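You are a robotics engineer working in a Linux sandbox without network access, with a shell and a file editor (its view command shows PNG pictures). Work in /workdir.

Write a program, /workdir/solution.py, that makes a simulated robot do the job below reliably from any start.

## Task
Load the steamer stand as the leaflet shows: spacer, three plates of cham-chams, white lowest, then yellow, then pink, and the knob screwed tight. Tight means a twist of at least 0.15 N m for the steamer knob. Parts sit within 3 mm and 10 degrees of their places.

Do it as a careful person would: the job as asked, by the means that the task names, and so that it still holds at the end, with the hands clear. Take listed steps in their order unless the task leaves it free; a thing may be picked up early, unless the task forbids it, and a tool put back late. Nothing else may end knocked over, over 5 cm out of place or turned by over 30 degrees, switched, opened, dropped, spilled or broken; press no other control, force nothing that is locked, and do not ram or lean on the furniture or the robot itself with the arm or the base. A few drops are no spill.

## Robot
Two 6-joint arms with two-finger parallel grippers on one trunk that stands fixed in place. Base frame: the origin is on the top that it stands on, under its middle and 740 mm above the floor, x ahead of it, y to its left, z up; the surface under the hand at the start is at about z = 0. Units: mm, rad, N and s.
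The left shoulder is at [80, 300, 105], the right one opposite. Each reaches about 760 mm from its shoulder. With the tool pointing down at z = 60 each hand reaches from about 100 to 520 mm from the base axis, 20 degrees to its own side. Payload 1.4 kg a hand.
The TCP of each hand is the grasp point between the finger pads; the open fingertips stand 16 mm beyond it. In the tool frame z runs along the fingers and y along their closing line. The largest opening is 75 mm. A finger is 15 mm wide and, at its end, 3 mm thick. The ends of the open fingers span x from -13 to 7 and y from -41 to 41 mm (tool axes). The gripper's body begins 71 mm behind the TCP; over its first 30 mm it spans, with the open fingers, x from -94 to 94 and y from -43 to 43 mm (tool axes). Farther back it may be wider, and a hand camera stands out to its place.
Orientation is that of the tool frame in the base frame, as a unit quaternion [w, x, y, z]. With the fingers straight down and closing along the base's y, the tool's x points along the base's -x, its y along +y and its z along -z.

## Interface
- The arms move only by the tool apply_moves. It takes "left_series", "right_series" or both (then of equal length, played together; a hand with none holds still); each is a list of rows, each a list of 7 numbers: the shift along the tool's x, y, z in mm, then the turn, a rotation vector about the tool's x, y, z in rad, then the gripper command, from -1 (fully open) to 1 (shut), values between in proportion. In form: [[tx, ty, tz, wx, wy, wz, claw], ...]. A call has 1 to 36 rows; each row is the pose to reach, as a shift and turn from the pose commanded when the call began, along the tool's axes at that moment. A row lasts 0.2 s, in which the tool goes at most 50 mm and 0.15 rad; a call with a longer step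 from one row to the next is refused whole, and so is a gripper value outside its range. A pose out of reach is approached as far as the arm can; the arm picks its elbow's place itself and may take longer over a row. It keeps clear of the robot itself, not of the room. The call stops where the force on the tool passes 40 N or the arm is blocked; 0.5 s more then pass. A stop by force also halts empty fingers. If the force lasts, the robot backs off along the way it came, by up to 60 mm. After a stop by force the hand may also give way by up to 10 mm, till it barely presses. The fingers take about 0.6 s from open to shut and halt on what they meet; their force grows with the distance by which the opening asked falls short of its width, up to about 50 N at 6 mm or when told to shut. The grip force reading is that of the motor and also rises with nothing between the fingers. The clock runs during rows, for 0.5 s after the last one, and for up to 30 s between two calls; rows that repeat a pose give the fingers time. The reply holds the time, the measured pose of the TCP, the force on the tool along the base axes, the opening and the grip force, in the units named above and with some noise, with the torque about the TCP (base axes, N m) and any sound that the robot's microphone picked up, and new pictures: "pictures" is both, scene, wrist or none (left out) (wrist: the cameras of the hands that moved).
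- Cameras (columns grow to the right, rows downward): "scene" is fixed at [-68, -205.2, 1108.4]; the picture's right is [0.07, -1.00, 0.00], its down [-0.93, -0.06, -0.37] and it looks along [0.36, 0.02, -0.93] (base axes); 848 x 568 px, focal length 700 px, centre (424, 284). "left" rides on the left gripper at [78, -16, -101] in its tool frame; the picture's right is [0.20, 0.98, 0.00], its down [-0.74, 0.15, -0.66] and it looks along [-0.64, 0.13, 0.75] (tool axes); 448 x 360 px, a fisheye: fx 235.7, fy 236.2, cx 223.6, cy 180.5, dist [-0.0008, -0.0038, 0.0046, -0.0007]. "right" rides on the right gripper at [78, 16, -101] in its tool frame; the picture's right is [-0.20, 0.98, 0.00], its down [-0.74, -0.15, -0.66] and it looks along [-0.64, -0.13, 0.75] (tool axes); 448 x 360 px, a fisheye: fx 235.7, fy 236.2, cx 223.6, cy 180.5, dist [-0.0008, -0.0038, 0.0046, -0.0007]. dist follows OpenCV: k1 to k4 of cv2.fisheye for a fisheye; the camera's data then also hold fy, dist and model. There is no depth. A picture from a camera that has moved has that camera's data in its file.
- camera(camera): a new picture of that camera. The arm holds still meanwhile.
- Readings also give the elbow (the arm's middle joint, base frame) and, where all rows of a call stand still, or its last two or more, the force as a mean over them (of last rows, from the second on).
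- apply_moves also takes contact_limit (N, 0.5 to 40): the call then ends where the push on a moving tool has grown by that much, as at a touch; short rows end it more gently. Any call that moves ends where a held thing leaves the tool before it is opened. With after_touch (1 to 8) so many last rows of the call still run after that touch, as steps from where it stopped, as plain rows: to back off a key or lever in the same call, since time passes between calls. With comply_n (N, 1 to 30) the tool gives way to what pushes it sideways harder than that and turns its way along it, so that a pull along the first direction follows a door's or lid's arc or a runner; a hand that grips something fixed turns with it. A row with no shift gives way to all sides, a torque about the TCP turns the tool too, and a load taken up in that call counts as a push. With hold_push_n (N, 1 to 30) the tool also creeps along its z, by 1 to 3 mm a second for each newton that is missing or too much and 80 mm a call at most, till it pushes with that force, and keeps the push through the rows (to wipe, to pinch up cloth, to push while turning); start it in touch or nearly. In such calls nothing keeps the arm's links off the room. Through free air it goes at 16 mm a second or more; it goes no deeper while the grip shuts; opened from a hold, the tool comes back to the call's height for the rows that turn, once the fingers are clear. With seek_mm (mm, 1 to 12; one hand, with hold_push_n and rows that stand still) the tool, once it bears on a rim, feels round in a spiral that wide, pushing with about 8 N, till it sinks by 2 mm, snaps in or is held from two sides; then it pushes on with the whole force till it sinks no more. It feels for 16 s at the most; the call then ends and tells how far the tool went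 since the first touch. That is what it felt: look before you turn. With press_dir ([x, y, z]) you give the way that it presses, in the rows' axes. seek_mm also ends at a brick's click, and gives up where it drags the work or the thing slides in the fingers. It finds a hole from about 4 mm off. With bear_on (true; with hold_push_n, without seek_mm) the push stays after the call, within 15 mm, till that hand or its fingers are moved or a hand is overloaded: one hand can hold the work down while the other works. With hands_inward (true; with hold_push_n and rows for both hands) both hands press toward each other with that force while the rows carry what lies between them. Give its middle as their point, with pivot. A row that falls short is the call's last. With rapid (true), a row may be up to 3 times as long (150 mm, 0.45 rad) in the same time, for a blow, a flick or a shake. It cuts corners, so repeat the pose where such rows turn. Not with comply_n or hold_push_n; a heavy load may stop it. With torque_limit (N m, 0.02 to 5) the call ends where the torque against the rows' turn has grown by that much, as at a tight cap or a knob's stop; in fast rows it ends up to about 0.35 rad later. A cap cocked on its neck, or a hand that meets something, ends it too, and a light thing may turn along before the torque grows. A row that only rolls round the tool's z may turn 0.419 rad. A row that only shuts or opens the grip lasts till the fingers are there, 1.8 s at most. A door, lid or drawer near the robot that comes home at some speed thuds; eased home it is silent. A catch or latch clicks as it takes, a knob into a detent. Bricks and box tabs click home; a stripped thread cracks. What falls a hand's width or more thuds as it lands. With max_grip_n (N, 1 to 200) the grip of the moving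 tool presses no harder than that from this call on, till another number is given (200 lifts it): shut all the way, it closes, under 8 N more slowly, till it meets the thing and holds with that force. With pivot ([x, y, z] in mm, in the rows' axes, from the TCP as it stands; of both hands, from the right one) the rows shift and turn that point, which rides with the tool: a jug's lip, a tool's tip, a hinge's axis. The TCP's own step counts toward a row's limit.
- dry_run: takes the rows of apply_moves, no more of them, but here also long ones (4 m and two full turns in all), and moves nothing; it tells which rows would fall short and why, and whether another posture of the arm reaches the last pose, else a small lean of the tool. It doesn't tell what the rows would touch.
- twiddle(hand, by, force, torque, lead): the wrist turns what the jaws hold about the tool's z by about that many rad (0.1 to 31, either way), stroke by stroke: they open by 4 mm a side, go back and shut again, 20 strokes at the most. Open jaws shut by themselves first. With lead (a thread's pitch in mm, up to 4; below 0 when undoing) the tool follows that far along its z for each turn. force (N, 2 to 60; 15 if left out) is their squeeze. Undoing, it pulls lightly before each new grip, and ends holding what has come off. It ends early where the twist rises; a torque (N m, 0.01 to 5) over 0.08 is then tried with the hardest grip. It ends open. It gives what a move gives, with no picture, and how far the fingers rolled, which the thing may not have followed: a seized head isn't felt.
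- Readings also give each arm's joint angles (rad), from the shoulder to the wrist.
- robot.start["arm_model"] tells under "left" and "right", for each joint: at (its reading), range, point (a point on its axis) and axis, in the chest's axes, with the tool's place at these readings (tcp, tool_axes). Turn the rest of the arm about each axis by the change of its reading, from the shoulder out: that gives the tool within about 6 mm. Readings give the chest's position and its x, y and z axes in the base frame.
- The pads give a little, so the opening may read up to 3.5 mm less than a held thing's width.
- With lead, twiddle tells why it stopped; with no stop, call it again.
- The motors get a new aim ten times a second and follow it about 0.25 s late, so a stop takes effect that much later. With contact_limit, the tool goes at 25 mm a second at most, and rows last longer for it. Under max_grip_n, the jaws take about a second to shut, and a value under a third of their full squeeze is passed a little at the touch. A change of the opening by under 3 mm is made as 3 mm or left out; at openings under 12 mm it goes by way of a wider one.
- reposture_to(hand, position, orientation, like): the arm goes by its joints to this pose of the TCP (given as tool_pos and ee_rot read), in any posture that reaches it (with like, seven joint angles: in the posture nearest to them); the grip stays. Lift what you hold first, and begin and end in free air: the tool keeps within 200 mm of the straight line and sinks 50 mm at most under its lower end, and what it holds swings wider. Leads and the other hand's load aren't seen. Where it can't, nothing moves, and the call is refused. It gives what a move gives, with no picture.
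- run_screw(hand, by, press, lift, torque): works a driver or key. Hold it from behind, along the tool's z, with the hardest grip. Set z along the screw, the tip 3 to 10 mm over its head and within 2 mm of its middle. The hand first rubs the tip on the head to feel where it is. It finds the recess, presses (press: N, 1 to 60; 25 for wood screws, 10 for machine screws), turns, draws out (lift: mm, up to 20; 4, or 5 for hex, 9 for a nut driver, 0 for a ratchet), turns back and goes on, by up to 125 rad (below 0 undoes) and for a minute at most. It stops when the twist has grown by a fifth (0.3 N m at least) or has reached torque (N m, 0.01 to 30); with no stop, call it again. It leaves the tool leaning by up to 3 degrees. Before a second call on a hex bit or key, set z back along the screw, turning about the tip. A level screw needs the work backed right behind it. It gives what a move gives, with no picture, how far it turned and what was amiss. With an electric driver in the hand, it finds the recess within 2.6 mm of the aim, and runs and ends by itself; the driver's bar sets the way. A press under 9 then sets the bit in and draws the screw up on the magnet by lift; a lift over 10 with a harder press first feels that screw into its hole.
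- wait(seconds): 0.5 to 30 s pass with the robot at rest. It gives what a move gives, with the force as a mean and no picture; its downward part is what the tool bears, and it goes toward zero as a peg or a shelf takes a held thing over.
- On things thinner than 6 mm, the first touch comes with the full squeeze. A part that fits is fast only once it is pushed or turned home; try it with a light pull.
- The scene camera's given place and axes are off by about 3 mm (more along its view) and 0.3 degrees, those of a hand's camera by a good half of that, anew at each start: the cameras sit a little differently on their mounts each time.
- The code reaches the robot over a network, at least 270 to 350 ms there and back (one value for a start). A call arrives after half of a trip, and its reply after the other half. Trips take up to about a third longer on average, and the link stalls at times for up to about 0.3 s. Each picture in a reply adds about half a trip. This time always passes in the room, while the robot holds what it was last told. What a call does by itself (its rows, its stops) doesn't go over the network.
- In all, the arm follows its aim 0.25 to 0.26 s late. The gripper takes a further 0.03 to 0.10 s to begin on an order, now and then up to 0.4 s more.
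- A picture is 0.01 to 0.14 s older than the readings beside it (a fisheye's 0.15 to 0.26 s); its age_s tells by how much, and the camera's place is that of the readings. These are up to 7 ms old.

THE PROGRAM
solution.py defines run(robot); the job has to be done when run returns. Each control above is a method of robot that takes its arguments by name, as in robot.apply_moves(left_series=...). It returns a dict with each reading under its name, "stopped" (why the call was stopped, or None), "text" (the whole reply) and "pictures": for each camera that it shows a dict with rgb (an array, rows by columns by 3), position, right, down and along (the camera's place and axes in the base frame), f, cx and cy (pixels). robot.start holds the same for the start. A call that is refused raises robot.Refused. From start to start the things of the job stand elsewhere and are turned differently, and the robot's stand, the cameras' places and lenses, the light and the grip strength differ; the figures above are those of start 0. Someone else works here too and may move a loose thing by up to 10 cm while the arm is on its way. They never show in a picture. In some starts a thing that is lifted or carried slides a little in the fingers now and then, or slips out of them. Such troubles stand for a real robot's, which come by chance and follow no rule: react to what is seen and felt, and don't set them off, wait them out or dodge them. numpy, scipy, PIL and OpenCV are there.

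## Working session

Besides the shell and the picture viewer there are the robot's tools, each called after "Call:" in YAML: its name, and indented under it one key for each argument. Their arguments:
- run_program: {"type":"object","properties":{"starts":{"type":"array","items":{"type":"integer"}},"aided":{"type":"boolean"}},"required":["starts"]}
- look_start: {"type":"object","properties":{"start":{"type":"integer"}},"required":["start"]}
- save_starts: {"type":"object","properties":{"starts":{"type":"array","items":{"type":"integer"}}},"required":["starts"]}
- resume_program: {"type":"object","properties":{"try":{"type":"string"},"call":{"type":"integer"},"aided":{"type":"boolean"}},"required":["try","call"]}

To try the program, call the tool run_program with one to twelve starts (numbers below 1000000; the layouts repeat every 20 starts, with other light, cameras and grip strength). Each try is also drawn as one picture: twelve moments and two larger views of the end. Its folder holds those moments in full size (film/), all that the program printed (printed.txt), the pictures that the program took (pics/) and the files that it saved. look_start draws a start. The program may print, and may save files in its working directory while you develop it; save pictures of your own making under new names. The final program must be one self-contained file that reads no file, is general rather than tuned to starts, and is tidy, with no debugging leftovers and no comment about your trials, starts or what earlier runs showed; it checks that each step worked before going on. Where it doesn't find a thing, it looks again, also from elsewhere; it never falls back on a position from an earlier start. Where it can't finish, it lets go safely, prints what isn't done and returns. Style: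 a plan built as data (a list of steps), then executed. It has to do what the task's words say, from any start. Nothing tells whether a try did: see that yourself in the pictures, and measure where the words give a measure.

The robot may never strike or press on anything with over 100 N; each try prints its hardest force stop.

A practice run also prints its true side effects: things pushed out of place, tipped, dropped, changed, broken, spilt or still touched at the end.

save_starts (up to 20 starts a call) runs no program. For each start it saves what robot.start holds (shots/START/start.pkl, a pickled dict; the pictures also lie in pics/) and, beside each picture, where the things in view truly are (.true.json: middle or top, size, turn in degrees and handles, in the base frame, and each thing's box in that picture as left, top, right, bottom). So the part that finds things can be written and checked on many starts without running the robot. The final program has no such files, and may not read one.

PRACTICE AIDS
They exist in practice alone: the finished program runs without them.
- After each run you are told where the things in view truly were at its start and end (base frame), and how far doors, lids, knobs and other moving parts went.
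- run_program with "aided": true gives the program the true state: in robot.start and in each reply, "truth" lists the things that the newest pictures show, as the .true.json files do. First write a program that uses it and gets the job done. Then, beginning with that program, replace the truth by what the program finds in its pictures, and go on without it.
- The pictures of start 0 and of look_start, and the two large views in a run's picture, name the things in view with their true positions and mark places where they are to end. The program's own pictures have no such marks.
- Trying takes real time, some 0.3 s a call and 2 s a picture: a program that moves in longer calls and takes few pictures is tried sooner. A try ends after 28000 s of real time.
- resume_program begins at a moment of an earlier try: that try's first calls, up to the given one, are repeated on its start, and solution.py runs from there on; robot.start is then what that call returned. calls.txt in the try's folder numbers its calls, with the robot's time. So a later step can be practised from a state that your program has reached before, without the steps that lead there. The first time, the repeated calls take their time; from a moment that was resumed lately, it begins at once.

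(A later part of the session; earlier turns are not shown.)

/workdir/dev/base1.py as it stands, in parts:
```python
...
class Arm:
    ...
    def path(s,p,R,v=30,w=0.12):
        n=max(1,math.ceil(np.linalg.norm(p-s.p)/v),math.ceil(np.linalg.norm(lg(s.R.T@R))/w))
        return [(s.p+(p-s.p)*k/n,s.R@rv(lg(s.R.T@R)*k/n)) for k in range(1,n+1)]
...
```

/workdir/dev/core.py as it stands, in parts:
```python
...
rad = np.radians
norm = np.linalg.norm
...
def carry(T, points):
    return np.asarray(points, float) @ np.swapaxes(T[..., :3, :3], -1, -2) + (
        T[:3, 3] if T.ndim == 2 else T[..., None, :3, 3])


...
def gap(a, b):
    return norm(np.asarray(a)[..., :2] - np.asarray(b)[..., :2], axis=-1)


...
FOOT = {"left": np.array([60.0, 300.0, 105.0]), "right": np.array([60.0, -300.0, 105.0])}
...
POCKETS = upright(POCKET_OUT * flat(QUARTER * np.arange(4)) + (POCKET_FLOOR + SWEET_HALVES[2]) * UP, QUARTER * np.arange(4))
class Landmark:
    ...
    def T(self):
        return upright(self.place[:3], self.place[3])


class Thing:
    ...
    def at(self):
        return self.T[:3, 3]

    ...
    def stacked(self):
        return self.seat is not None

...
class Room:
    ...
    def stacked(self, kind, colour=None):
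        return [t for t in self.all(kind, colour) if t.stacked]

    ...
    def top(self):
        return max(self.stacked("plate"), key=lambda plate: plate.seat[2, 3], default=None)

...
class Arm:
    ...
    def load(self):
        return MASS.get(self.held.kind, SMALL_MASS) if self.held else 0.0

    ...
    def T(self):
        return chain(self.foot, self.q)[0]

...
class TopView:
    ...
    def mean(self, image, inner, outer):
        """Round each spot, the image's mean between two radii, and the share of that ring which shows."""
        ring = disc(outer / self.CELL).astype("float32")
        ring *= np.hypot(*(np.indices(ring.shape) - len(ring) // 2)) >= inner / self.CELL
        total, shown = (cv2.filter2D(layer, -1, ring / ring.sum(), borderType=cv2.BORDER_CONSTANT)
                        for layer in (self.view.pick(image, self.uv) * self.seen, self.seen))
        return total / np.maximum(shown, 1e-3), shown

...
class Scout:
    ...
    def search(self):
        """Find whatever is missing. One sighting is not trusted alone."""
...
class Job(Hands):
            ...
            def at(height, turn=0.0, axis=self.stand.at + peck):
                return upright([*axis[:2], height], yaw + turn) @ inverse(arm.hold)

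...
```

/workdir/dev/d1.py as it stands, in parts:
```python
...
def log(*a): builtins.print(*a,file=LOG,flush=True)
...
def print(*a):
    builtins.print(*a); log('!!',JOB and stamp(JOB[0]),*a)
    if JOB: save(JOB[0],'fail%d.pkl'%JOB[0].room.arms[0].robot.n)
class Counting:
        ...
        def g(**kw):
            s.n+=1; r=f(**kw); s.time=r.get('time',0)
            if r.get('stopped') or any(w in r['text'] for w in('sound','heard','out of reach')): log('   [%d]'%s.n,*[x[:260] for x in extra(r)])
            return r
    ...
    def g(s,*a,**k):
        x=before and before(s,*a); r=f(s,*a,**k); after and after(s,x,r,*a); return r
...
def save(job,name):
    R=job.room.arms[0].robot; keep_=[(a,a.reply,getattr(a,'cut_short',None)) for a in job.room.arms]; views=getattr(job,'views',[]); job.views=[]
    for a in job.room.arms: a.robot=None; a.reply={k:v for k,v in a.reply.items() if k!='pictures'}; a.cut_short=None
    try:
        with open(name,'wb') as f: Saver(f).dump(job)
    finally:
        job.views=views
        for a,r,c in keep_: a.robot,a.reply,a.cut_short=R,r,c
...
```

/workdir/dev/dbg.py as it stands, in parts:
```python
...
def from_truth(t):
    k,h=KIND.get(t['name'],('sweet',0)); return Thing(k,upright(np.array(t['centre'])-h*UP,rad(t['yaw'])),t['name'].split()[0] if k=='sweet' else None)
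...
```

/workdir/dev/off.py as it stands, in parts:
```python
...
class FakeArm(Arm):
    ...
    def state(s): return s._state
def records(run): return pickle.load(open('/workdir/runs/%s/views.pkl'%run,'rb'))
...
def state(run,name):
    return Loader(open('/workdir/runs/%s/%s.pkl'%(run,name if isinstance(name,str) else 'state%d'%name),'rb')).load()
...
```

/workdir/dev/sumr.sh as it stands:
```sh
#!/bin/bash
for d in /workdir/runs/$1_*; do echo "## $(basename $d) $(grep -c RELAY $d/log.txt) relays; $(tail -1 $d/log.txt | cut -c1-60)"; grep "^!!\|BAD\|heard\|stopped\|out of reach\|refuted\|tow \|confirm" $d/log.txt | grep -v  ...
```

Call:
run_program:
  starts: [69,70,71,73,74,75,77,78]
  aided: true

```text
start 69: the program ran to its end; ended at 1893 s after 792 calls; force stops 0; side effects: none; picture: runs/038_start69/film.png
truly, at the start (base frame, mm): steamer stand middle [354.0, 199.0, 84.0], turned -96.0 degrees; spacer sleeve middle [233.0, 229.0, 12.0], turned -114.0 degrees; steamer plate middle [299.0, 373.0, 20.0], turned -87.0 degrees; white cham-cham middle [462.0, -10.0, 22.0], turned -104.0 degrees; white cham-cham middle [223.0, 4.0, 10.0], turned -158.0 degrees; white cham-cham middle [498.0, 161.0, 10.0], turned -42.0 degrees; white cham-cham middle [312.0, -92.0, 22.0], turned -88.0 degrees; steamer plate middle [471.0, 589.0, 20.0], turned -15.0 degrees; yellow cham-cham middle [462.0, 80.0, 10.0], turned 141.0 degrees; yellow cham-cham middle [254.0, -110.0, 22.0], turned 174.0 degrees; yellow cham-cham middle [236.0, 91.0, 10.0], turned 19.0 degrees; yellow cham-cham middle [345.0, 87.0, 10.0], turned 31.0 degrees; steamer plate middle [528.0, 316.0, 20.0], turned 176.0 degrees; pink cham-cham middle [247.0, -241.0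, 10.0], turned -18.0 degrees; pink cham-cham middle [486.0, -158.0, 12.0], turned 108.0 degrees; pink cham-cham middle [201.0, 160.0, 10.0], turned -90.0 degrees
truly, at the end (base frame, mm): steamer stand middle [356.0, 199.0, 84.0], turned -100.0 degrees; steamer plate middle [356.0, 199.0, 55.0], turned 170.0 degrees; white cham-cham middle [401.0, 192.0, 48.0], turned -9.0 degrees; white cham-cham middle [348.0, 154.0, 50.0], turned -99.0 degrees; steamer plate middle [356.0, 199.0, 95.0], turned -100.0 degrees; yellow cham-cham middle [348.0, 154.0, 89.0], turned 80.0 degrees; yellow cham-cham middle [311.0, 207.0, 88.0], turned 171.0 degrees; yellow cham-cham middle [401.0, 192.0, 88.0], turned 170.0 degrees; steamer plate middle [355.0, 199.0, 135.0], turned 80.0 degrees; pink cham-cham middle [401.0, 192.0, 128.0], turned -10.0 degrees; pink cham-cham middle [363.0, 244.0, 127.0], turned 80.0 degrees; pink cham-cham middle [310.0, 207.0, 128.0], turned -10.0 degrees; pink cham-cham middle [349.0, 154.0, 129.0], turned 79.0 degrees; steamer knob middle [356.0, 199.0, 171.0], turned 18.0 degrees; pot lid middle [208.0, -365.0, 10.0], turned 90.0 degrees; tin cover middle [403.0, -375.0, 18.0], turned -90.0 degrees
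lay the pink cham-chams in it: the hand cannot get down to the pink cham-cham

start 70: the program ran to its end; ended at 1558 s after 648 calls; force stops 0; side effects: none; picture: runs/038_start70/film.png
truly, at the start (base frame, mm): steamer stand middle [401.0, 303.0, 84.0], turned -93.0 degrees; spacer sleeve middle [433.0, 179.0, 12.0], turned 88.0 degrees; steamer plate middle [216.0, 492.0, 20.0], turned -18.0 degrees; white cham-cham middle [505.0, 332.0, 10.0], turned -129.0 degrees; white cham-cham middle [384.0, 171.0, 10.0], turned 112.0 degrees; white cham-cham middle [195.0, 116.0, 10.0], turned 117.0 degrees; white cham-cham middle [172.0, -5.0, 10.0], turned 77.0 degrees; steamer plate middle [362.0, 719.0, 20.0], turned 121.0 degrees; yellow cham-cham middle [198.0, -107.0, 10.0], turned -66.0 degrees; yellow cham-cham middle [475.0, -67.0, 22.0], turned 92.0 degrees; yellow cham-cham middle [277.0, 350.0, 10.0], turned 88.0 degrees; yellow cham-cham middle [386.0, 54.0, 22.0], turned -173.0 degrees; steamer plate middle [592.0, 482.0, 20.0], turned 3.0 degrees; pink cham-cham middle [498.0, 134.0, 10.0], turned -157.0 degrees; pink cham-cham middle [406.0, -75.0, 22.0], turned -50.0 degrees; pink cham-cham middle [314.0, 49.0, 22.0], turned 147.0 degrees
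truly, at the end (base frame, mm): steamer stand middle [407.0, 312.0, 84.0], turned 116.0 degrees; steamer plate middle [407.0, 313.0, 135.0], turned -155.0 degrees; white cham-cham middle [365.0, 292.0, 48.0], turned 26.0 degrees; white cham-cham middle [427.0, 271.0, 47.0], turned 116.0 degrees; steamer plate middle [407.0, 312.0, 95.0], turned -65.0 degrees; yellow cham-cham middle [362.0, 288.0, 88.0], turned -154.0 degrees; yellow cham-cham middle [427.0, 270.0, 87.0], turned 115.0 degrees; steamer plate middle [407.0, 312.0, 55.0], turned -155.0 degrees; pink cham-cham middle [390.0, 353.0, 129.0], turned -65.0 degrees; pink cham-cham middle [367.0, 293.0, 128.0], turned -155.0 degrees; pink cham-cham middle [428.0, 272.0, 128.0], turned 115.0 degrees; pink cham-cham middle [449.0, 332.0, 128.0], turned -155.0 degrees; steamer knob middle [407.0, 312.0, 171.0], turned -24.0 degrees; tin cover middle [403.0, -275.0, 18.0], turned -90.0 degrees; garnish tin middle [373.0, -520.0, 30.0], turned -90.0 degrees

start 71: the program ran to its end; ended at 1674 s after 714 calls; force stops 0; side effects: none; picture: runs/038_start71/film.png
truly, at the start (base frame, mm): steamer stand middle [378.0, 86.0, 84.0], turned -87.0 degrees; spacer sleeve middle [200.0, -17.0, 12.0], turned -117.0 degrees; steamer plate middle [273.0, 293.0, 20.0], turned -87.0 degrees; white cham-cham middle [221.0, -232.0, 10.0], turned 37.0 degrees; white cham-cham middle [267.0, 68.0, 10.0], turned 139.0 degrees; white cham-cham middle [514.0, 123.0, 10.0], turned 98.0 degrees; white cham-cham middle [473.0, -297.0, 22.0], turned -53.0 degrees; steamer plate middle [518.0, 485.0, 20.0], turned 9.0 degrees; yellow cham-cham middle [462.0, -209.0, 22.0], turned -132.0 degrees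; yellow cham-cham middle [321.0, -24.0, 10.0], turned -118.0 degrees; yellow cham-cham middle [186.0, 96.0, 10.0], turned 54.0 degrees; yellow cham-cham middle [141.0, -12.0, 10.0], turned 140.0 degrees; steamer plate middle [528.0, 250.0, 20.0], turned -87.0 degrees; pink cham-cham middle [387.0, -328.0, 10.0], turned 168.0 degrees; pink cham-cham middle [502.0, 49.0, 10.0], turned 146.0 degrees; pink cham-cham middle [443.0, -51.0, 16.0], turned -64.0 degrees
truly, at the end (base frame, mm): steamer stand middle [383.0, 91.0, 84.0], turned -114.0 degrees; steamer plate middle [383.0, 91.0, 135.0], turned -115.0 degrees; white cham-cham middle [427.0, 72.0, 48.0], turned 155.0 degrees; white cham-cham middle [363.0, 49.0, 50.0], turned 65.0 degrees; steamer plate middle [383.0, 91.0, 95.0], turned -24.0 degrees; yellow cham-cham middle [363.0, 50.0, 89.0], turned -113.0 degrees; yellow cham-cham middle [340.0, 110.0, 88.0], turned 156.0 degrees; yellow cham-cham middle [425.0, 72.0, 88.0], turned 156.0 degrees; steamer plate middle [383.0, 91.0, 55.0], turned -114.0 degrees; pink cham-cham middle [402.0, 135.0, 128.0], turned -113.0 degrees; pink cham-cham middle [341.0, 111.0, 128.0], turned 156.0 degrees; pink cham-cham middle [426.0, 72.0, 128.0], turned -25.0 degrees; pink cham-cham middle [364.0, 52.0, 129.0], turned -114.0 degrees; steamer knob middle [383.0, 91.0, 171.0], turned -106.0 degrees; dough board middle [363.0, -180.0, 6.0], turned -90.0 degrees; tin cover middle [403.0, -475.0, 18.0], turned -90.0 degrees

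start 73: the program ran to its end; ended at 1790 s after 748 calls; force stops 0; side effects: none; picture: runs/038_start73/film.png
truly, at the start (base frame, mm): steamer stand middle [405.0, -116.0, 84.0], turned -91.0 degrees; spacer sleeve middle [327.0, -15.0, 12.0], turned -44.0 degrees; steamer plate middle [203.0, 71.0, 20.0], turned -81.0 degrees; white cham-cham middle [483.0, -220.0, 10.0], turned 13.0 degrees; white cham-cham middle [233.0, -256.0, 12.0], turned 41.0 degrees; white cham-cham middle [370.0, -418.0, 22.0], turned -40.0 degrees; white cham-cham middle [255.0, -532.0, 10.0], turned -3.0 degrees; steamer plate middle [448.0, 290.0, 20.0], turned 17.0 degrees; yellow cham-cham middle [392.0, -521.0, 10.0], turned -171.0 degrees; yellow cham-cham middle [497.0, -464.0, 10.0], turned -101.0 degrees; yellow cham-cham middle [455.0, -516.0, 10.0], turned -179.0 degrees; yellow cham-cham middle [209.0, -333.0, 10.0], turned 68.0 degrees; steamer plate middle [600.0, -34.0, 20.0], turned -67.0 degrees; pink cham-cham middle [437.0, -361.0, 22.0], turned -20.0 degrees; pink cham-cham middle [417.0, -292.0, 22.0], turned -78.0 degrees; pink cham-cham middle [228.0, -420.0, 10.0], turned 68.0 degrees
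truly, at the end (base frame, mm): steamer stand middle [402.0, -113.0, 84.0], turned -103.0 degrees; steamer plate middle [402.0, -113.0, 55.0], turned -103.0 degrees; white cham-cham middle [358.0, -103.0, 48.0], turned -10.0 degrees; white cham-cham middle [391.0, -158.0, 50.0], turned -104.0 degrees; steamer plate middle [401.0, -113.0, 135.0], turned -18.0 degrees; yellow cham-cham middle [355.0, -104.0, 88.0], turned 170.0 degrees; yellow cham-cham middle [393.0, -158.0, 89.0], turned 79.0 degrees; steamer plate middle [402.0, -113.0, 95.0], turned -101.0 degrees; pink cham-cham middle [357.0, -97.0, 128.0], turned -17.0 degrees; pink cham-cham middle [414.0, -67.0, 128.0], turned -107.0 degrees; pink cham-cham middle [445.0, -127.0, 128.0], turned -16.0 degrees; pink cham-cham middle [387.0, -157.0, 129.0], turned -106.0 degrees; steamer knob middle [402.0, -113.0, 171.0], turned -37.0 degrees; dough board middle [363.0, -380.0, 6.0], turned -90.0 degrees

start 74: the program ran to its end; ended at 1734 s after 712 calls; force stops 0; side effects: none; picture: runs/038_start74/film.png
truly, at the start (base frame, mm): steamer stand middle [322.0, 77.0, 84.0], turned 100.0 degrees; spacer sleeve middle [91.0, -102.0, 12.0], turned 121.0 degrees; steamer plate middle [212.0, 255.0, 20.0], turned -1.0 degrees; white cham-cham middle [471.0, 3.0, 10.0], turned -163.0 degrees; white cham-cham middle [202.0, -183.0, 10.0], turned -19.0 degrees; white cham-cham middle [365.0, -35.0, 10.0], turned 100.0 degrees; white cham-cham middle [508.0, -318.0, 10.0], turned -92.0 degrees; steamer plate middle [294.0, 500.0, 20.0], turned 93.0 degrees; yellow cham-cham middle [397.0, -97.0, 22.0], turned 150.0 degrees; yellow cham-cham middle [429.0, -280.0, 22.0], turned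 -162.0 degrees; yellow cham-cham middle [315.0, -321.0, 10.0], turned -56.0 degrees; yellow cham-cham middle [470.0, 108.0, 10.0], turned 50.0 degrees; steamer plate middle [529.0, 281.0, 20.0], turned -85.0 degrees; pink cham-cham middle [257.0, -361.0, 10.0], turned 82.0 degrees; pink cham-cham middle [410.0, -180.0, 22.0], turned 29.0 degrees; pink cham-cham middle [403.0, -326.0, 10.0], turned -177.0 degrees
truly, at the end (base frame, mm): steamer stand middle [327.0, 83.0, 84.0], turned 68.0 degrees; steamer plate middle [327.0, 83.0, 55.0], turned -23.0 degrees; white cham-cham middle [285.0, 101.0, 49.0], turned 157.0 degrees; steamer plate middle [328.0, 83.0, 135.0], turned 67.0 degrees; yellow cham-cham middle [284.0, 100.0, 88.0], turned 157.0 degrees; yellow cham-cham middle [309.0, 40.0, 87.0], turned -112.0 degrees; yellow cham-cham middle [369.0, 65.0, 88.0], turned -24.0 degrees; steamer plate middle [327.0, 83.0, 95.0], turned -113.0 degrees; pink cham-cham middle [309.0, 42.0, 127.0], turned -112.0 degrees; pink cham-cham middle [286.0, 101.0, 128.0], turned -21.0 degrees; pink cham-cham middle [346.0, 126.0, 129.0], turned -111.0 degrees; pink cham-cham middle [370.0, 65.0, 128.0], turned 156.0 degrees; steamer knob middle [327.0, 83.0, 171.0], turned 66.0 degrees; pot lid middle [208.0, -465.0, 10.0], turned 90.0 degrees; dough board middle [363.0, -180.0, 6.0], turned -90.0 degrees; tin cover middle [403.0, -475.0, 18.0], turned -90.0 degrees

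start 75: the program ran to its end; ended at 1839 s after 757 calls; force stops 0; side effects: none; picture: runs/038_start75/film.png
truly, at the start (base frame, mm): steamer stand middle [345.0, 98.0, 84.0], turned -74.0 degrees; spacer sleeve middle [508.0, 75.0, 12.0], turned -70.0 degrees; steamer plate middle [274.0, 279.0, 20.0], turned -86.0 degrees; white cham-cham middle [436.0, -322.0, 10.0], turned 65.0 degrees; white cham-cham middle [350.0, -19.0, 10.0], turned 90.0 degrees; white cham-cham middle [343.0, -330.0, 10.0], turned 91.0 degrees; white cham-cham middle [358.0, -126.0, 22.0], turned -116.0 degrees; steamer plate middle [294.0, 500.0, 20.0], turned -130.0 degrees; yellow cham-cham middle [272.0, -43.0, 12.0], turned -159.0 degrees; yellow cham-cham middle [499.0, -193.0, 12.0], turned 123.0 degrees; yellow cham-cham middle [281.0, -290.0, 22.0], turned 108.0 degrees; yellow cham-cham middle [426.0, -185.0, 22.0], turned -59.0 degrees; steamer plate middle [588.0, 265.0, 20.0], turned -124.0 degrees; pink cham-cham middle [226.0, -311.0, 10.0], turned 98.0 degrees; pink cham-cham middle [403.0, -28.0, 10.0], turned 144.0 degrees; pink cham-cham middle [291.0, -178.0, 22.0], turned 81.0 degrees
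truly, at the end (base frame, mm): steamer plate middle [354.0, 101.0, 135.0], turned -102.0 degrees; white cham-cham middle [308.0, 112.0, 48.0], turned 169.0 degrees; steamer plate middle [354.0, 102.0, 55.0], turned -102.0 degrees; yellow cham-cham middle [309.0, 113.0, 88.0], turned 170.0 degrees; yellow cham-cham middle [344.0, 59.0, 89.0], turned 78.0 degrees; steamer plate middle [354.0, 102.0, 95.0], turned -103.0 degrees; pink cham-cham middle [343.0, 59.0, 129.0], turned -102.0 degrees; pink cham-cham middle [399.0, 92.0, 128.0], turned 167.0 degrees; pink cham-cham middle [363.0, 148.0, 128.0], turned 76.0 degrees; pink cham-cham middle [309.0, 111.0, 128.0], turned 169.0 degrees; steamer knob middle [355.0, 102.0, 171.0], turned 158.0 degrees; pot lid middle [208.0, -465.0, 10.0], turned 90.0 degrees; dough board middle [363.0, -180.0, 6.0], turned -90.0 degrees; tin cover middle [403.0, -475.0, 18.0], turned -90.0 degrees; pot lid middle [208.0, -550.0, 10.0], turned 90.0 degrees

start 77: the program ran to its end; ended at 1632 s after 640 calls; force stops 0; side effects: none; picture: runs/038_start77/film.png
truly, at the start (base frame, mm): steamer stand middle [186.0, -143.0, 84.0], turned 85.0 degrees; spacer sleeve middle [360.0, -95.0, 12.0], turned 79.0 degrees; steamer plate middle [301.0, 23.0, 20.0], turned -94.0 degrees; white cham-cham middle [303.0, -519.0, 22.0], turned -36.0 degrees; white cham-cham middle [304.0, -433.0, 22.0], turned -64.0 degrees; white cham-cham middle [332.0, -270.0, 10.0], turned -80.0 degrees; white cham-cham middle [205.0, -416.0, 10.0], turned -94.0 degrees; steamer plate middle [439.0, 256.0, 20.0], turned -59.0 degrees; yellow cham-cham middle [400.0, -523.0, 22.0], turned -149.0 degrees; yellow cham-cham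 middle [495.0, -227.0, 10.0], turned 84.0 degrees; yellow cham-cham middle [432.0, -247.0, 10.0], turned -5.0 degrees; yellow cham-cham middle [444.0, -365.0, 22.0], turned -179.0 degrees; steamer plate middle [591.0, -63.0, 20.0], turned -101.0 degrees; pink cham-cham middle [200.0, -246.0, 10.0], turned -24.0 degrees; pink cham-cham middle [471.0, -458.0, 22.0], turned 29.0 degrees; pink cham-cham middle [423.0, -159.0, 10.0], turned 66.0 degrees
truly, at the end (base frame, mm): steamer stand middle [185.0, -145.0, 84.0], turned 88.0 degrees; steamer plate middle [185.0, -145.0, 55.0], turned -93.0 degrees; white cham-cham middle [187.0, -99.0, 50.0], turned 87.0 degrees; white cham-cham middle [139.0, -144.0, 48.0], turned 179.0 degrees; steamer plate middle [185.0, -145.0, 135.0], turned -93.0 degrees; yellow cham-cham middle [187.0, -100.0, 90.0], turned -93.0 degrees; yellow cham-cham middle [139.0, -144.0, 88.0], turned 179.0 degrees; steamer plate middle [185.0, -145.0, 95.0], turned -92.0 degrees; pink cham-cham middle [137.0, -143.0, 128.0], turned -3.0 degrees; pink cham-cham middle [186.0, -100.0, 129.0], turned 89.0 degrees; pink cham-cham middle [182.0, -191.0, 127.0], turned 89.0 degrees; pink cham-cham middle [231.0, -148.0, 128.0], turned -2.0 degrees; steamer knob middle [185.0, -145.0, 171.0], turned -91.0 degrees; dough board middle [363.0, -430.0, 6.0], turned -90.0 degrees

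start 78: the program ran to its end; ended at 1877 s after 751 calls; force stops 0; side effects: none; picture: runs/038_start78/film.png
truly, at the start (base frame, mm): steamer stand middle [369.0, -119.0, 84.0], turned -92.0 degrees; spacer sleeve middle [207.0, -49.0, 12.0], turned 135.0 degrees; steamer plate middle [288.0, 120.0, 20.0], turned -90.0 degrees; white cham-cham middle [323.0, -448.0, 22.0], turned 104.0 degrees; white cham-cham middle [152.0, -220.0, 10.0], turned 120.0 degrees; white cham-cham middle [490.0, -401.0, 22.0], turned 27.0 degrees; white cham-cham middle [203.0, -517.0, 10.0], turned -130.0 degrees; steamer plate middle [415.0, 331.0, 20.0], turned -36.0 degrees; yellow cham-cham middle [247.0, -433.0, 14.0], turned -21.0 degrees; yellow cham-cham middle [494.0, -196.0, 10.0], turned 166.0 degrees; yellow cham-cham middle [268.0, -277.0, 22.0], turned -123.0 degrees; yellow cham-cham middle [249.0, -381.0, 15.0], turned -178.0 degrees; steamer plate middle [550.0, 75.0, 20.0], turned 25.0 degrees; pink cham-cham middle [178.0, -104.0, 10.0], turned -60.0 degrees; pink cham-cham middle [336.0, -226.0, 10.0], turned 162.0 degrees; pink cham-cham middle [376.0, -494.0, 22.0], turned 123.0 degrees
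truly, at the end (base frame, mm): steamer stand middle [372.0, -112.0, 84.0], turned -119.0 degrees; steamer plate middle [371.0, -112.0, 55.0], turned -121.0 degrees; white cham-cham middle [346.0, -151.0, 49.0], turned -121.0 degrees; white cham-cham middle [332.0, -87.0, 48.0], turned -29.0 degrees; steamer plate middle [371.0, -112.0, 135.0], turned 151.0 degrees; yellow cham-cham middle [351.0, -152.0, 89.0], turned -117.0 degrees; yellow cham-cham middle [331.0, -91.0, 88.0], turned 154.0 degrees; yellow cham-cham middle [396.0, -71.0, 88.0], turned 63.0 degrees; steamer plate middle [371.0, -112.0, 95.0], turned -28.0 degrees; pink cham-cham middle [331.0, -88.0, 128.0], turned 152.0 degrees; pink cham-cham middle [350.0, -154.0, 129.0], turned 63.0 degrees; pink cham-cham middle [413.0, -135.0, 128.0], turned 151.0 degrees; pink cham-cham middle [394.0, -68.0, 128.0], turned -118.0 degrees; steamer knob middle [372.0, -112.0, 171.0], turned -128.0 degrees; dough board middle [381.0, -390.0, 6.0], turned -88.0 degrees
lay the white cham-chams in it: the right arm was held up on its way
```

```bash
cd /workdir/dev; ./sumr.sh 038 | grep -v confirm; cat > pk.py <<'E'
import sys,re,glob,numpy as np
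A=[]
for d in sorted(glob.glob('/workdir/runs/%s_*'%sys.argv[1])):
    P=[[float(x) for x in re.findall(r'-?\d+\.?\d*',l)] for l in open(d+'/log.txt') if l.startswith('   pocket')]
    r=[np.hypot(p[1],p[2]) for p in P]; A+=P; print(d[-7:],len(P),'max %.1f'%max(r+[0]),'yaw',max([abs(p[4]) for p in P]+[0]),'tilt',max([min(p[5],180-p[5]) for p in P]+[0]))
A=np.array(A); print(A[:,1:5].mean(0).round(2),A[:,1:5].std(0).round(2),np.sort(np.hypot(A[:,1],A[:,2]))[-8:].round(1))
E
python3 pk.py 038
```

```text
## 038_start69 9 relays; == end [792 v148 t1892] cpu 81
!! [523 v106 t1200] lay the pink cham-chams in it: the hand cannot get down to the pink cham-cham
## 038_start70 2 relays; == end [648 v119 t1557] cpu 53
## 038_start71 3 relays; == end [714 v133 t1673] cpu 64
## 038_start73 5 relays; == end [748 v136 t1789] cpu 62
   pocket 1 [ 2.   2.2 -0.2] y0 t1 BAD
## 038_start74 2 relays; == end [712 v130 t1734] cpu 65
   pocket 0 [ 2.5  1.1 -0.2] y-1 t1 BAD
## 038_start75 6 relays; == end [757 v134 t1838] cpu 71
## 038_start77 1 relays; == end [640 v133 t1632] cpu 67
   [205] right hand out of reach, approached as far as the arm can: row 2 (row 2: the arm would meet the robot's body; short by 4.0 mm and 0.0 rad)
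   [207] right hand out of reach, approached as far as the arm can: row 1 (row 1: the arm would meet the robot's body; short by 6.0 mm and 0.0 rad)
   [209] right hand out of reach, approached as far as the arm can: row 1 (row 1: the arm would meet the robot's body; short by 7.0 mm and 0.0 rad)
   [211] right hand out of reach, approached as far as the arm can: row 1 (row 1: the arm would meet the robot's body; short by 7.0 mm and 0.017 rad)
   [213] right hand out of reach, approached as far as the arm can: row 1 (row 1: the arm would meet the robot's body; short by 7.0 mm and 0.017 rad)
## 038_start78 7 relays; == end [751 v146 t1876] cpu 66
   [157] stopped in row 14 (right hand): the held thing left the tool; the commanded pose is now the measured one
!! [158 v45 t455] lay the white cham-chams in it: the right arm was held up on its way
start69 11 max 2.0 yaw 2.0 tilt 2.0
start70 11 max 2.3 yaw 1.0 tilt 1.0
start71 11 max 2.2 yaw 2.0 tilt 1.0
start73 11 max 3.0 yaw 3.0 tilt 1.0
start74 11 max 2.7 yaw 2.0 tilt 1.0
start75 11 max 1.9 yaw 3.0 tilt 1.0
start77 10 max 2.2 yaw 2.0 tilt 1.0
start78 11 max 1.8 yaw 2.0 tilt 2.0
[0.16 0.01 0.04 0.2 ] [1.   0.8  0.68 0.96] [2.2 2.2 2.3 2.3 2.4 2.5 2.7 3. ]
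```

```bash
cd /workdir/dev; cat > t92.py <<'E'
exec(open('/workdir/dev/off.py').read())
import re,glob,os
rows=[]
for d in sorted(sum([glob.glob('/workdir/runs/%s_*'%b) for b in sys.argv[1:]],[])):
    run=os.path.basename(d); L=open(d+'/log.txt').read().split('\n'); takes=[]
    for i,l in enumerate(L):
        m=re.search(r'take (\w+) (\w+) cham.*-> \[(.*?)\] h(\S+) t(\S+) b(\S+) w24 cost \S+$',l)
        if m:
            blk=[]
            for x in L[i+1:]:
                if ' take ' in x or x.startswith('=='): break
                blk.append(x)
            dn=[np.array(re.findall(r'-?\d+\.?\d*',x),float) for x in blk if x.startswith('   down')]; ih=[x for x in blk if 'in hand' in x]
            if len(dn)>=2 and ih: takes.append((m[1],m[2],np.array(m[3].split(),float),*map(float,m.groups()[3:]),dn[1],np.array(re.search(r'in hand \[(.*?)\]',ih[-1])[1].split(),float)))
    for k in (5,7,9):
        if not os.path.exists(d+'/state%d.pkl'%k): continue
        room=state(run,k).room; top=room.top
        for t in room.stacked('sweet'):
            c=[x for x in takes if norm(x[2]-t.at)<9]
            if t.at[2]>top.at[2] and len(t.seats)>=2 and c:
                x=c[-1]; P=top.T@POCKETS; P=P[gap(P[:,:3,3],t.at).argmin()]; off=(t.at-P[:3,3])[:2]
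                b=math.atan2(t.at[1]-FOOT[x[0]][1],t.at[0]-FOOT[x[0]][0]); h=b+rad(x[3]); R=np.array([[np.cos(h),np.sin(h)],[-np.sin(h),np.cos(h)]]); B=np.array([[np.cos(b),np.sin(b)],[-np.sin(b),np.cos(b)]])
                rows.append([x[0]=='left',x[3],x[4],x[5],*(R@off),*(R@x[6][:2]),x[6][2],*x[7],*(B@off),len(t.seats),int(run[-2:]),k,gap(t.at,FOOT[x[0]])])
A=np.array(rows,float); np.save('pl.npy',A); print(len(A)); N='left h t b along across dn_al dn_ac dn_z ix iy iz irx iry irz rad tan n run k reach'.split()
for y in (4,5,15,16):
    print(N[y],'mean %.2f sd %.2f'%(A[:,y].mean(),A[:,y].std()),' '.join('%s:%.2f'%(N[j],np.corrcoef(A[:,y],A[:,j])[0,1]) for j in (0,1,2,3,6,7,8,9,10,11,12,13,14,19,20)))
for s in (0,1): S=A[A[:,0]==s]; print(s,len(S),S[:,[4,5,15,16]].mean(0),S[:,[4,5,15,16]].std(0))
for b in (-16,-8,0,8,16): S=A[np.abs(A[:,3]-b)<3]; print('bank',b,len(S),S[:,4:6].mean(0),S[:,4:6].std(0))
for lo,hi in ((-40,-4),(-4,12),(12,28),(28,50)): S=A[(A[:,2]>lo)&(A[:,2]<=hi)]; print('tilt',lo,len(S),S[:,4:6].mean(0),S[:,4:6].std(0))
print('down',A[:,6:9].mean(0),A[:,6:9].std(0))
E
python3 t92.py 038 036 035
```

```text
129
along mean -0.12 sd 0.85 left:-0.04 h:0.39 t:0.10 b:-0.13 dn_al:-0.36 dn_ac:-0.04 dn_z:0.01 ix:0.53 iy:-0.05 iz:-0.04 irx:-0.09 iry:0.27 irz:-0.11 k:-0.15 reach:0.18
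across mean 0.16 sd 0.80 left:-0.06 h:0.40 t:0.18 b:-0.24 dn_al:-0.09 dn_ac:-0.49 dn_z:-0.01 ix:0.14 iy:-0.23 iz:-0.06 irx:-0.21 iry:0.10 irz:0.25 k:0.05 reach:0.07
rad mean -0.25 sd 0.73 left:0.09 h:0.10 t:0.20 b:0.13 dn_al:-0.36 dn_ac:-0.13 dn_z:-0.24 ix:0.29 iy:-0.00 iz:0.07 irx:0.02 iry:0.16 irz:-0.00 k:0.01 reach:0.06
tan mean 0.44 sd 0.79 left:-0.11 h:-0.01 t:0.01 b:0.07 dn_al:0.02 dn_ac:-0.15 dn_z:-0.02 ix:0.04 iy:-0.24 iz:0.01 irx:-0.07 iry:-0.08 irz:0.32 k:0.10 reach:0.13
0 47 [-0.07  0.23 -0.34  0.56] [0.81 0.87 0.68 0.76]
1 82 [-0.15  0.12 -0.21  0.38] [0.88 0.76 0.75 0.79]
bank -16 2 [-0.24  1.74] [0.16 0.43]
bank -8 12 [0.28 0.56] [0.6  0.57]
bank 0 86 [-0.14  0.09] [0.8  0.78]
bank 8 26 [-0.09  0.2 ] [1.   0.76]
bank 16 3 [-1.15 -0.87] [1.05 0.39]
tilt -40 22 [-0.28 -0.16] [0.78 0.88]
tilt -4 22 [-0.18  0.13] [0.97 0.87]
tilt 12 65 [-0.11  0.24] [0.79 0.73]
tilt 28 20 [0.12 0.29] [0.94 0.79]
down [0.07 0.01 0.09] [0.33 0.36 0.5 ]
```

```bash
cd /workdir/dev; cat > t93.py <<'E'
import numpy as np
np.set_printoptions(suppress=True,precision=2,linewidth=200)
A=np.load('pl.npy'); N='left h t b along across dn_al dn_ac dn_z ix iy iz irx iry irz rad tan n run k reach'.split(); c={n:A[:,i] for i,n in enumerate(N)}
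h=np.radians(c['h']); t=np.radians(c['t']); z=0*h; sg=2*c['left']-1
F={'radial':(np.cos(h),-np.sin(h)),'tang':(np.sin(h),np.cos(h)),'along':(1+z,z),'across':(z,1+z),'across_sg':(z,sg),'tang_sg':(np.sin(h)*sg,np.cos(h)*sg),'dn':(c['dn_al'],c['dn_ac']),'ix':(c['ix']*np.cos(t),z),'iz':(c['iz']*np.sin(t),z),'iy':(z,c['iy']),'bank':(z,c['b']/8),'tilt':(t,z),'iry':(c['iry']/5,z),'irx':(z,c['irx']/5),'irz':(z,c['irz']/5),'dz_t':(c['dn_z']*np.sin(t),z)}
X=np.array([np.r_[a,b] for a,b in F.values()]).T; y=np.r_[c['along'],c['across']]
w=np.linalg.lstsq(X,y,rcond=None)[0]; r=y-X@w; sd=r.std()*np.sqrt(np.diag(np.linalg.inv(X.T@X)))
for n,a,b in zip(F,w,sd): print('%-10s %.2f +- %.2f'%(n,a,b))
print('before',np.sqrt((y**2).mean()),'after',r[:len(h)].std(),r[len(h):].std()); print('ix',c['ix'].mean(),c['ix'].std(),'iz',c['iz'].mean(),c['iz'].std(),'iy',c['iy'].mean(),c['iy'].std())
for run in np.unique(c['run']): m=c['run']==run; print(int(run),m.sum(),'rad %.2f tan %.2f'%(c['rad'][m].mean(),c['tan'][m].mean()),'sd %.2f %.2f'%(c['rad'][m].std(),c['tan'][m].std()))
E
python3 t93.py
```

```text
radial     -0.28 +- 0.08
tang       0.40 +- 0.07
along      0.38 +- 0.12
across     -0.01 +- 0.07
across_sg  0.25 +- 0.09
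tang_sg    -0.02 +- 0.07
dn         -0.91 +- 0.11
ix         0.58 +- 0.10
iz         -0.07 +- 0.21
iy         -0.89 +- 0.28
bank       -0.08 +- 0.09
tilt       -0.28 +- 0.26
iry        0.48 +- 0.17
irx        -0.02 +- 0.08
irz        0.59 +- 0.17
dz_t       0.41 +- 0.32
before 0.8405328287392133 after 0.5977658983747257 0.5769072863777818
ix 0.02713178294573642 0.580664139669716 iz 0.10387596899224806 0.6861196474834551 iy 0.10775193798449614 0.26867818942554383
41 7 rad 0.25 tan 0.17 sd 1.10 0.53
52 9 rad -0.05 tan 0.62 sd 0.61 1.24
56 7 rad 0.08 tan 1.04 sd 0.59 0.59
59 8 rad 0.29 tan 0.07 sd 0.67 0.50
62 6 rad -0.25 tan 0.79 sd 0.99 0.60
63 6 rad -0.43 tan 0.12 sd 0.41 0.40
64 7 rad -0.85 tan 0.77 sd 0.52 0.65
65 7 rad -0.35 tan 0.42 sd 0.42 1.04
66 8 rad -0.15 tan -0.02 sd 0.42 0.45
69 8 rad -0.19 tan 0.58 sd 0.39 0.49
70 9 rad -0.78 tan 0.05 sd 0.68 0.72
71 8 rad -0.33 tan 0.47 sd 0.57 1.07
73 6 rad -0.50 tan 0.77 sd 0.39 0.34
74 10 rad -0.21 tan 0.40 sd 0.94 0.87
75 9 rad -0.40 tan 0.91 sd 0.83 0.67
77 7 rad -0.40 tan 0.45 sd 0.24 0.59
78 7 rad -0.08 tan 0.02 sd 0.72 0.18
```

```bash
cd /workdir/dev; cat > t94.py <<'E'
exec(open('/workdir/dev/off.py').read())
import re,glob,os
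rows=[]
for d in sorted(sum([glob.glob('/workdir/runs/%s_*'%b) for b in sys.argv[1:]],[])):
    run=os.path.basename(d); L=open(d+'/log.txt').read().split('\n'); takes=[]; R_=records(run)
    for i,l in enumerate(L):
        m=re.search(r'v(\d+) t\d+\] take (\w+) (\w+) cham.*-> \[(.*?)\] h(\S+) t(\S+) b(\S+) w24 cost \S+$',l)
        if m:
            ih=[x for x in L[i+1:i+6] if 'in hand' in x]
            if not ih: continue
            v=int(re.search(r'v(\d+)',ih[0])[1]); g=np.array(m[4].split(),float); offs=[]
            for r in R_[v+1:v+14]:
                T=r['truth'] or []; P=[t for t in T if 'plate' in t['name'] and abs(t['centre'][2]-7-g[2])<5 and gap(t['centre'],g)<60]; C=[t for t in T if 'cham' in t['name'] and norm(t['centre']-g)<8]
                if P and C:
                    Q=carry(from_truth(P[0]).T,POCKETS[:,:3,3]); c=np.array(C[0]['centre']); offs.append((c-Q[gap(Q,c).argmin()])[:2])
            if not offs: continue
            off=np.mean(offs,0); b=math.atan2(g[1]-FOOT[m[2]][1],g[0]-FOOT[m[2]][0]); h=b+rad(float(m[5])); M=lambda h:np.array([[np.cos(h),np.sin(h)],[-np.sin(h),np.cos(h)]])
            rows.append([m[2]=='left',*off,*(M(b)@off),*(M(h)@off),*np.array(re.search(r'in hand \[(.*?)\]',ih[0])[1].split(),float)])
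A=np.array(rows,float); print(len(A))
for s in (0,1): S=A[A[:,0]==s]; print(s,len(S),'xy, rad tan, along across',S[:,1:7].mean(0),S[:,1:7].std(0))
for y,j in ((5,7),(5,11),(6,8),(6,12)): print(y,j,np.polyfit(A[:,j],A[:,y],1),A[:,j].std())
E
python3 t94.py 038 036 035
```

```text
196
0 76 xy, rad tan, along across [-0.32  0.4   0.04  0.5   0.13  0.27] [0.85 0.85 0.89 0.82 1.02 0.76]
1 120 xy, rad tan, along across [-0.12  0.36 -0.21  0.34 -0.02 -0.02] [0.85 0.81 0.82 0.83 0.95 0.79]
5 7 [0.6  0.03] 0.6128389974683338
5 11 [0.11 0.23] 1.832863266886551
6 8 [-0.64  0.16] 0.26932203898502016
6 12 [0.07 0.08] 2.095118070983574
```

```bash
cd /workdir/dev; grep -B4 -A12 "^!!" ../runs/038_start69/log.txt | cut -c1-190; grep -B3 -A6 "^!!" ../runs/036_start64/log.txt | cut -c1-190; grep -B3 -A8 "\[205\]" ../runs/038_start77/log.txt | cut -c1-150; grep -h "down \[" ../runs/03[68]_*/log.txt | tr -d '[]' | awk '{r=sqrt($2*$2+$3*$3+$4*$4); if (r>1.5) print r,$0}' | sort -n | tail -20 | tr '\n' ';'
```

```text
   v103 in hand [ 0.8  0.3  1.1 -1.9 -1.9  0.6] 23.5 est [352. 150. 171.] TRUE [310. 192. 129.] y2 t1
   down [-0.5 -0.1  0.6]
[513 v105 t1178] take right pink cham-cham askew at [ 487. -156.   12.] [0. 0. 0. 0.] h85 t-0 b-8 -> [ 390. -130.   22.] h32 t-0 b-8 w24 cost 17.4 RELAY
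   down [ 0.9  0.1 -6.4]
!! [523 v106 t1200] lay the pink cham-chams in it: the hand cannot get down to the pink cham-cham
[527 v106 t1205] take right pink cham-cham askew at [ 487. -156.   12.] [0. 0. 0. 0.] h89 t-0 b0 -> [ 338. -130.   22.] h14 t-0 b0 w24 cost 18.0 RELAY
   down [-0.1 -0.3 -4. ]
   opening 22.8 4.6
   v107 in hand [  0.    0.1   1.2 -14.5  -3.5  -1.6] 22.8 est [ 338. -129.   63.] TRUE [ 335. -132.   64.] y44 t45
   down [ 0.4  0.2 -0.5]
   v108 put [ 337.3 -131.4   22. ] [ -6.   0.  -3. -18.] TRUE [ 335. -134.   24.] y43 t47
[549 v110 t1247] take right pink cham-cham at [ 336. -132.   24.] [-19. -12.   0. -23.] h101 t16 b0 -> [ 338. -130.   22.] h103 t-24 b-0 w46 cost 6.7 RELAY
   down [ 0.  -0.3 -0.2]
   opening 45.6 8.1
   v111 in hand [ 0.5  0.1 -0.9 12.4 -1.7  5.9] 45.6 est [ 337. -129.   74.] TRUE [ 336. -132.   73.] y46 t8
   down [0.3 0.1 0.8]
   v112 put [ 335.6 -130.    22. ] [ -0. -14.   0.  -8.] TRUE [ 334. -132.   22.] y45 t0
== 5 [226 v54 t555] put plate 2 on the stand
[230 v56 t566] stack [ 385.1 -110.5    0.3] y3 TRUE [ 390. -104.   35.] y-178 t2
[230 v56 t566] take right plate at [602.  61.   0.]  h-1 t50 b0 -> [ 385. -110.  150.] h-20 t50 b0 w18 cost 1.0
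!! [234 v58 t578] put plate 2 on the stand: the plate is not where it was
[243 v61 t604] stack [ 385.2 -110.7    0.3] y3 TRUE [ 390. -104.   35.] y-178 t2
[243 v61 t604] take left plate at [366. 330.  -0.]  h-47 t45 b0 -> [ 385. -111.  150.] h24 t45 b0 w18 cost 0.6
   down [ 0.5 -0.1  0.4]
   opening 17.9 57.5
   v62 in hand [ 0.   0.4  0.1 -0.1 -0.   0.1] 17.9 est [ 385. -111.  186.] TRUE [ 389. -105.  187.] y-87 t1
   height 153.3 yaw 3
--
   down [ 0.2 -0.   0.9]
[479 v101 t1090] take right pink cham-cham askew at [ 298. -250.   13.] [0. 0. 0. 0.] h27 t24 b0 -> [ 286. -234.   10.] h89 t24 b0 w24 cost 3.9 RELAY
   down [ 0.7  0.4 -4. ]
!! [488 v102 t1105] lay the pink cham-chams in it: the hand cannot get down to the pink cham-cham
[492 v102 t1110] take right pink cham-cham askew at [ 298. -250.   12.] [0. 0. 0. 0.] h26 t24 b0 -> [ 286. -234.   10.] h89 t24 b0 w24 cost 3.9 RELAY
   down [-1.1 -1.1 -0.1]
   opening 23.4 7.1
   v103 in hand [ 1.1  0.1  1.  -2.2 -0.7  1.5] 23.4 est [ 286. -236.   55.] TRUE [ 291. -231.   54.] y-75 t0
   down [ 0.1 -0.2  0.2]
   v104 put [ 285.1 -232.5   10. ] [ 25. -11. -10. -16.] TRUE [ 290. -228.   10.] y-74 t0
   down [-0.2 -0.3 -0.2]
   opening 24.5 7.1
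   v54 in hand [ 0.9  0.2 -0.5  1.9  0.4 -0.4] 24.5 est [ 190. -190.   93.] TRUE [ 189. -190.   93.] y79 t1
   [205] right hand out of reach, approached as far as the arm can: row 2 (row 2: the arm would meet the robot's body; short by 4.0 mm and 0.0 rad)
   [207] right hand out of reach, approached as far as the arm can: row 1 (row 1: the arm would meet the robot's body; short by 6.0 mm and 0.0 rad)
   [209] right hand out of reach, approached as far as the arm can: row 1 (row 1: the arm would meet the robot's body; short by 7.0 mm and 0.0 rad)
   [211] right hand out of reach, approached as far as the arm can: row 1 (row 1: the arm would meet the robot's body; short by 7.0 mm and 0.017 rad)
   [213] right hand out of reach, approached as far as the arm can: row 1 (row 1: the arm would meet the robot's body; short by 7.0 mm and 0.017 rad)
   down [-1.9  0.6 -4.3]
   pocket 0 [-0.5  1.7 -0.2] y0 t1 
   pocket 3 [-0.1 -0.2  0.8] y1 t1 
   pocket 1 [-1.5  1.5 -0.2] y0 t1 
2.3388    down  0.9 -0.5 -2.1;2.34307    down  0.7 -2.   1. ;2.42281    down  0.7 -0.3 -2.3;2.51992    down -0.9 -0.5 -2.3;2.57876    down -0.6 -0.2 -2.5;2.64386    down  0.1 -1.3  2.3;2.73679    down  1.3  0.2 -2.4;2.84605    down  0.1 -0.5 -2.8;2.86531    down  0.1 -1.2  2.6;2.97658    down  0.6 -1.5  2.5;3.21248    down  0.8 -2.2  2.2;3.22645    down -1.4  0.2 -2.9;3.32566    down  0.4  0.1 -3.3;3.44384    down  0.9  0.4 -3.3;3.51141    down  0.7 -2.   2.8;3.78021    down  0.  -2.3  3. ;4.01248    down -0.1 -0.3 -4. ;4.08044    down  0.7  0.4 -4. ;4.7392    down -1.9  0.6 -4.3;6.46375    down  0.9  0.1 -6.4;
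```

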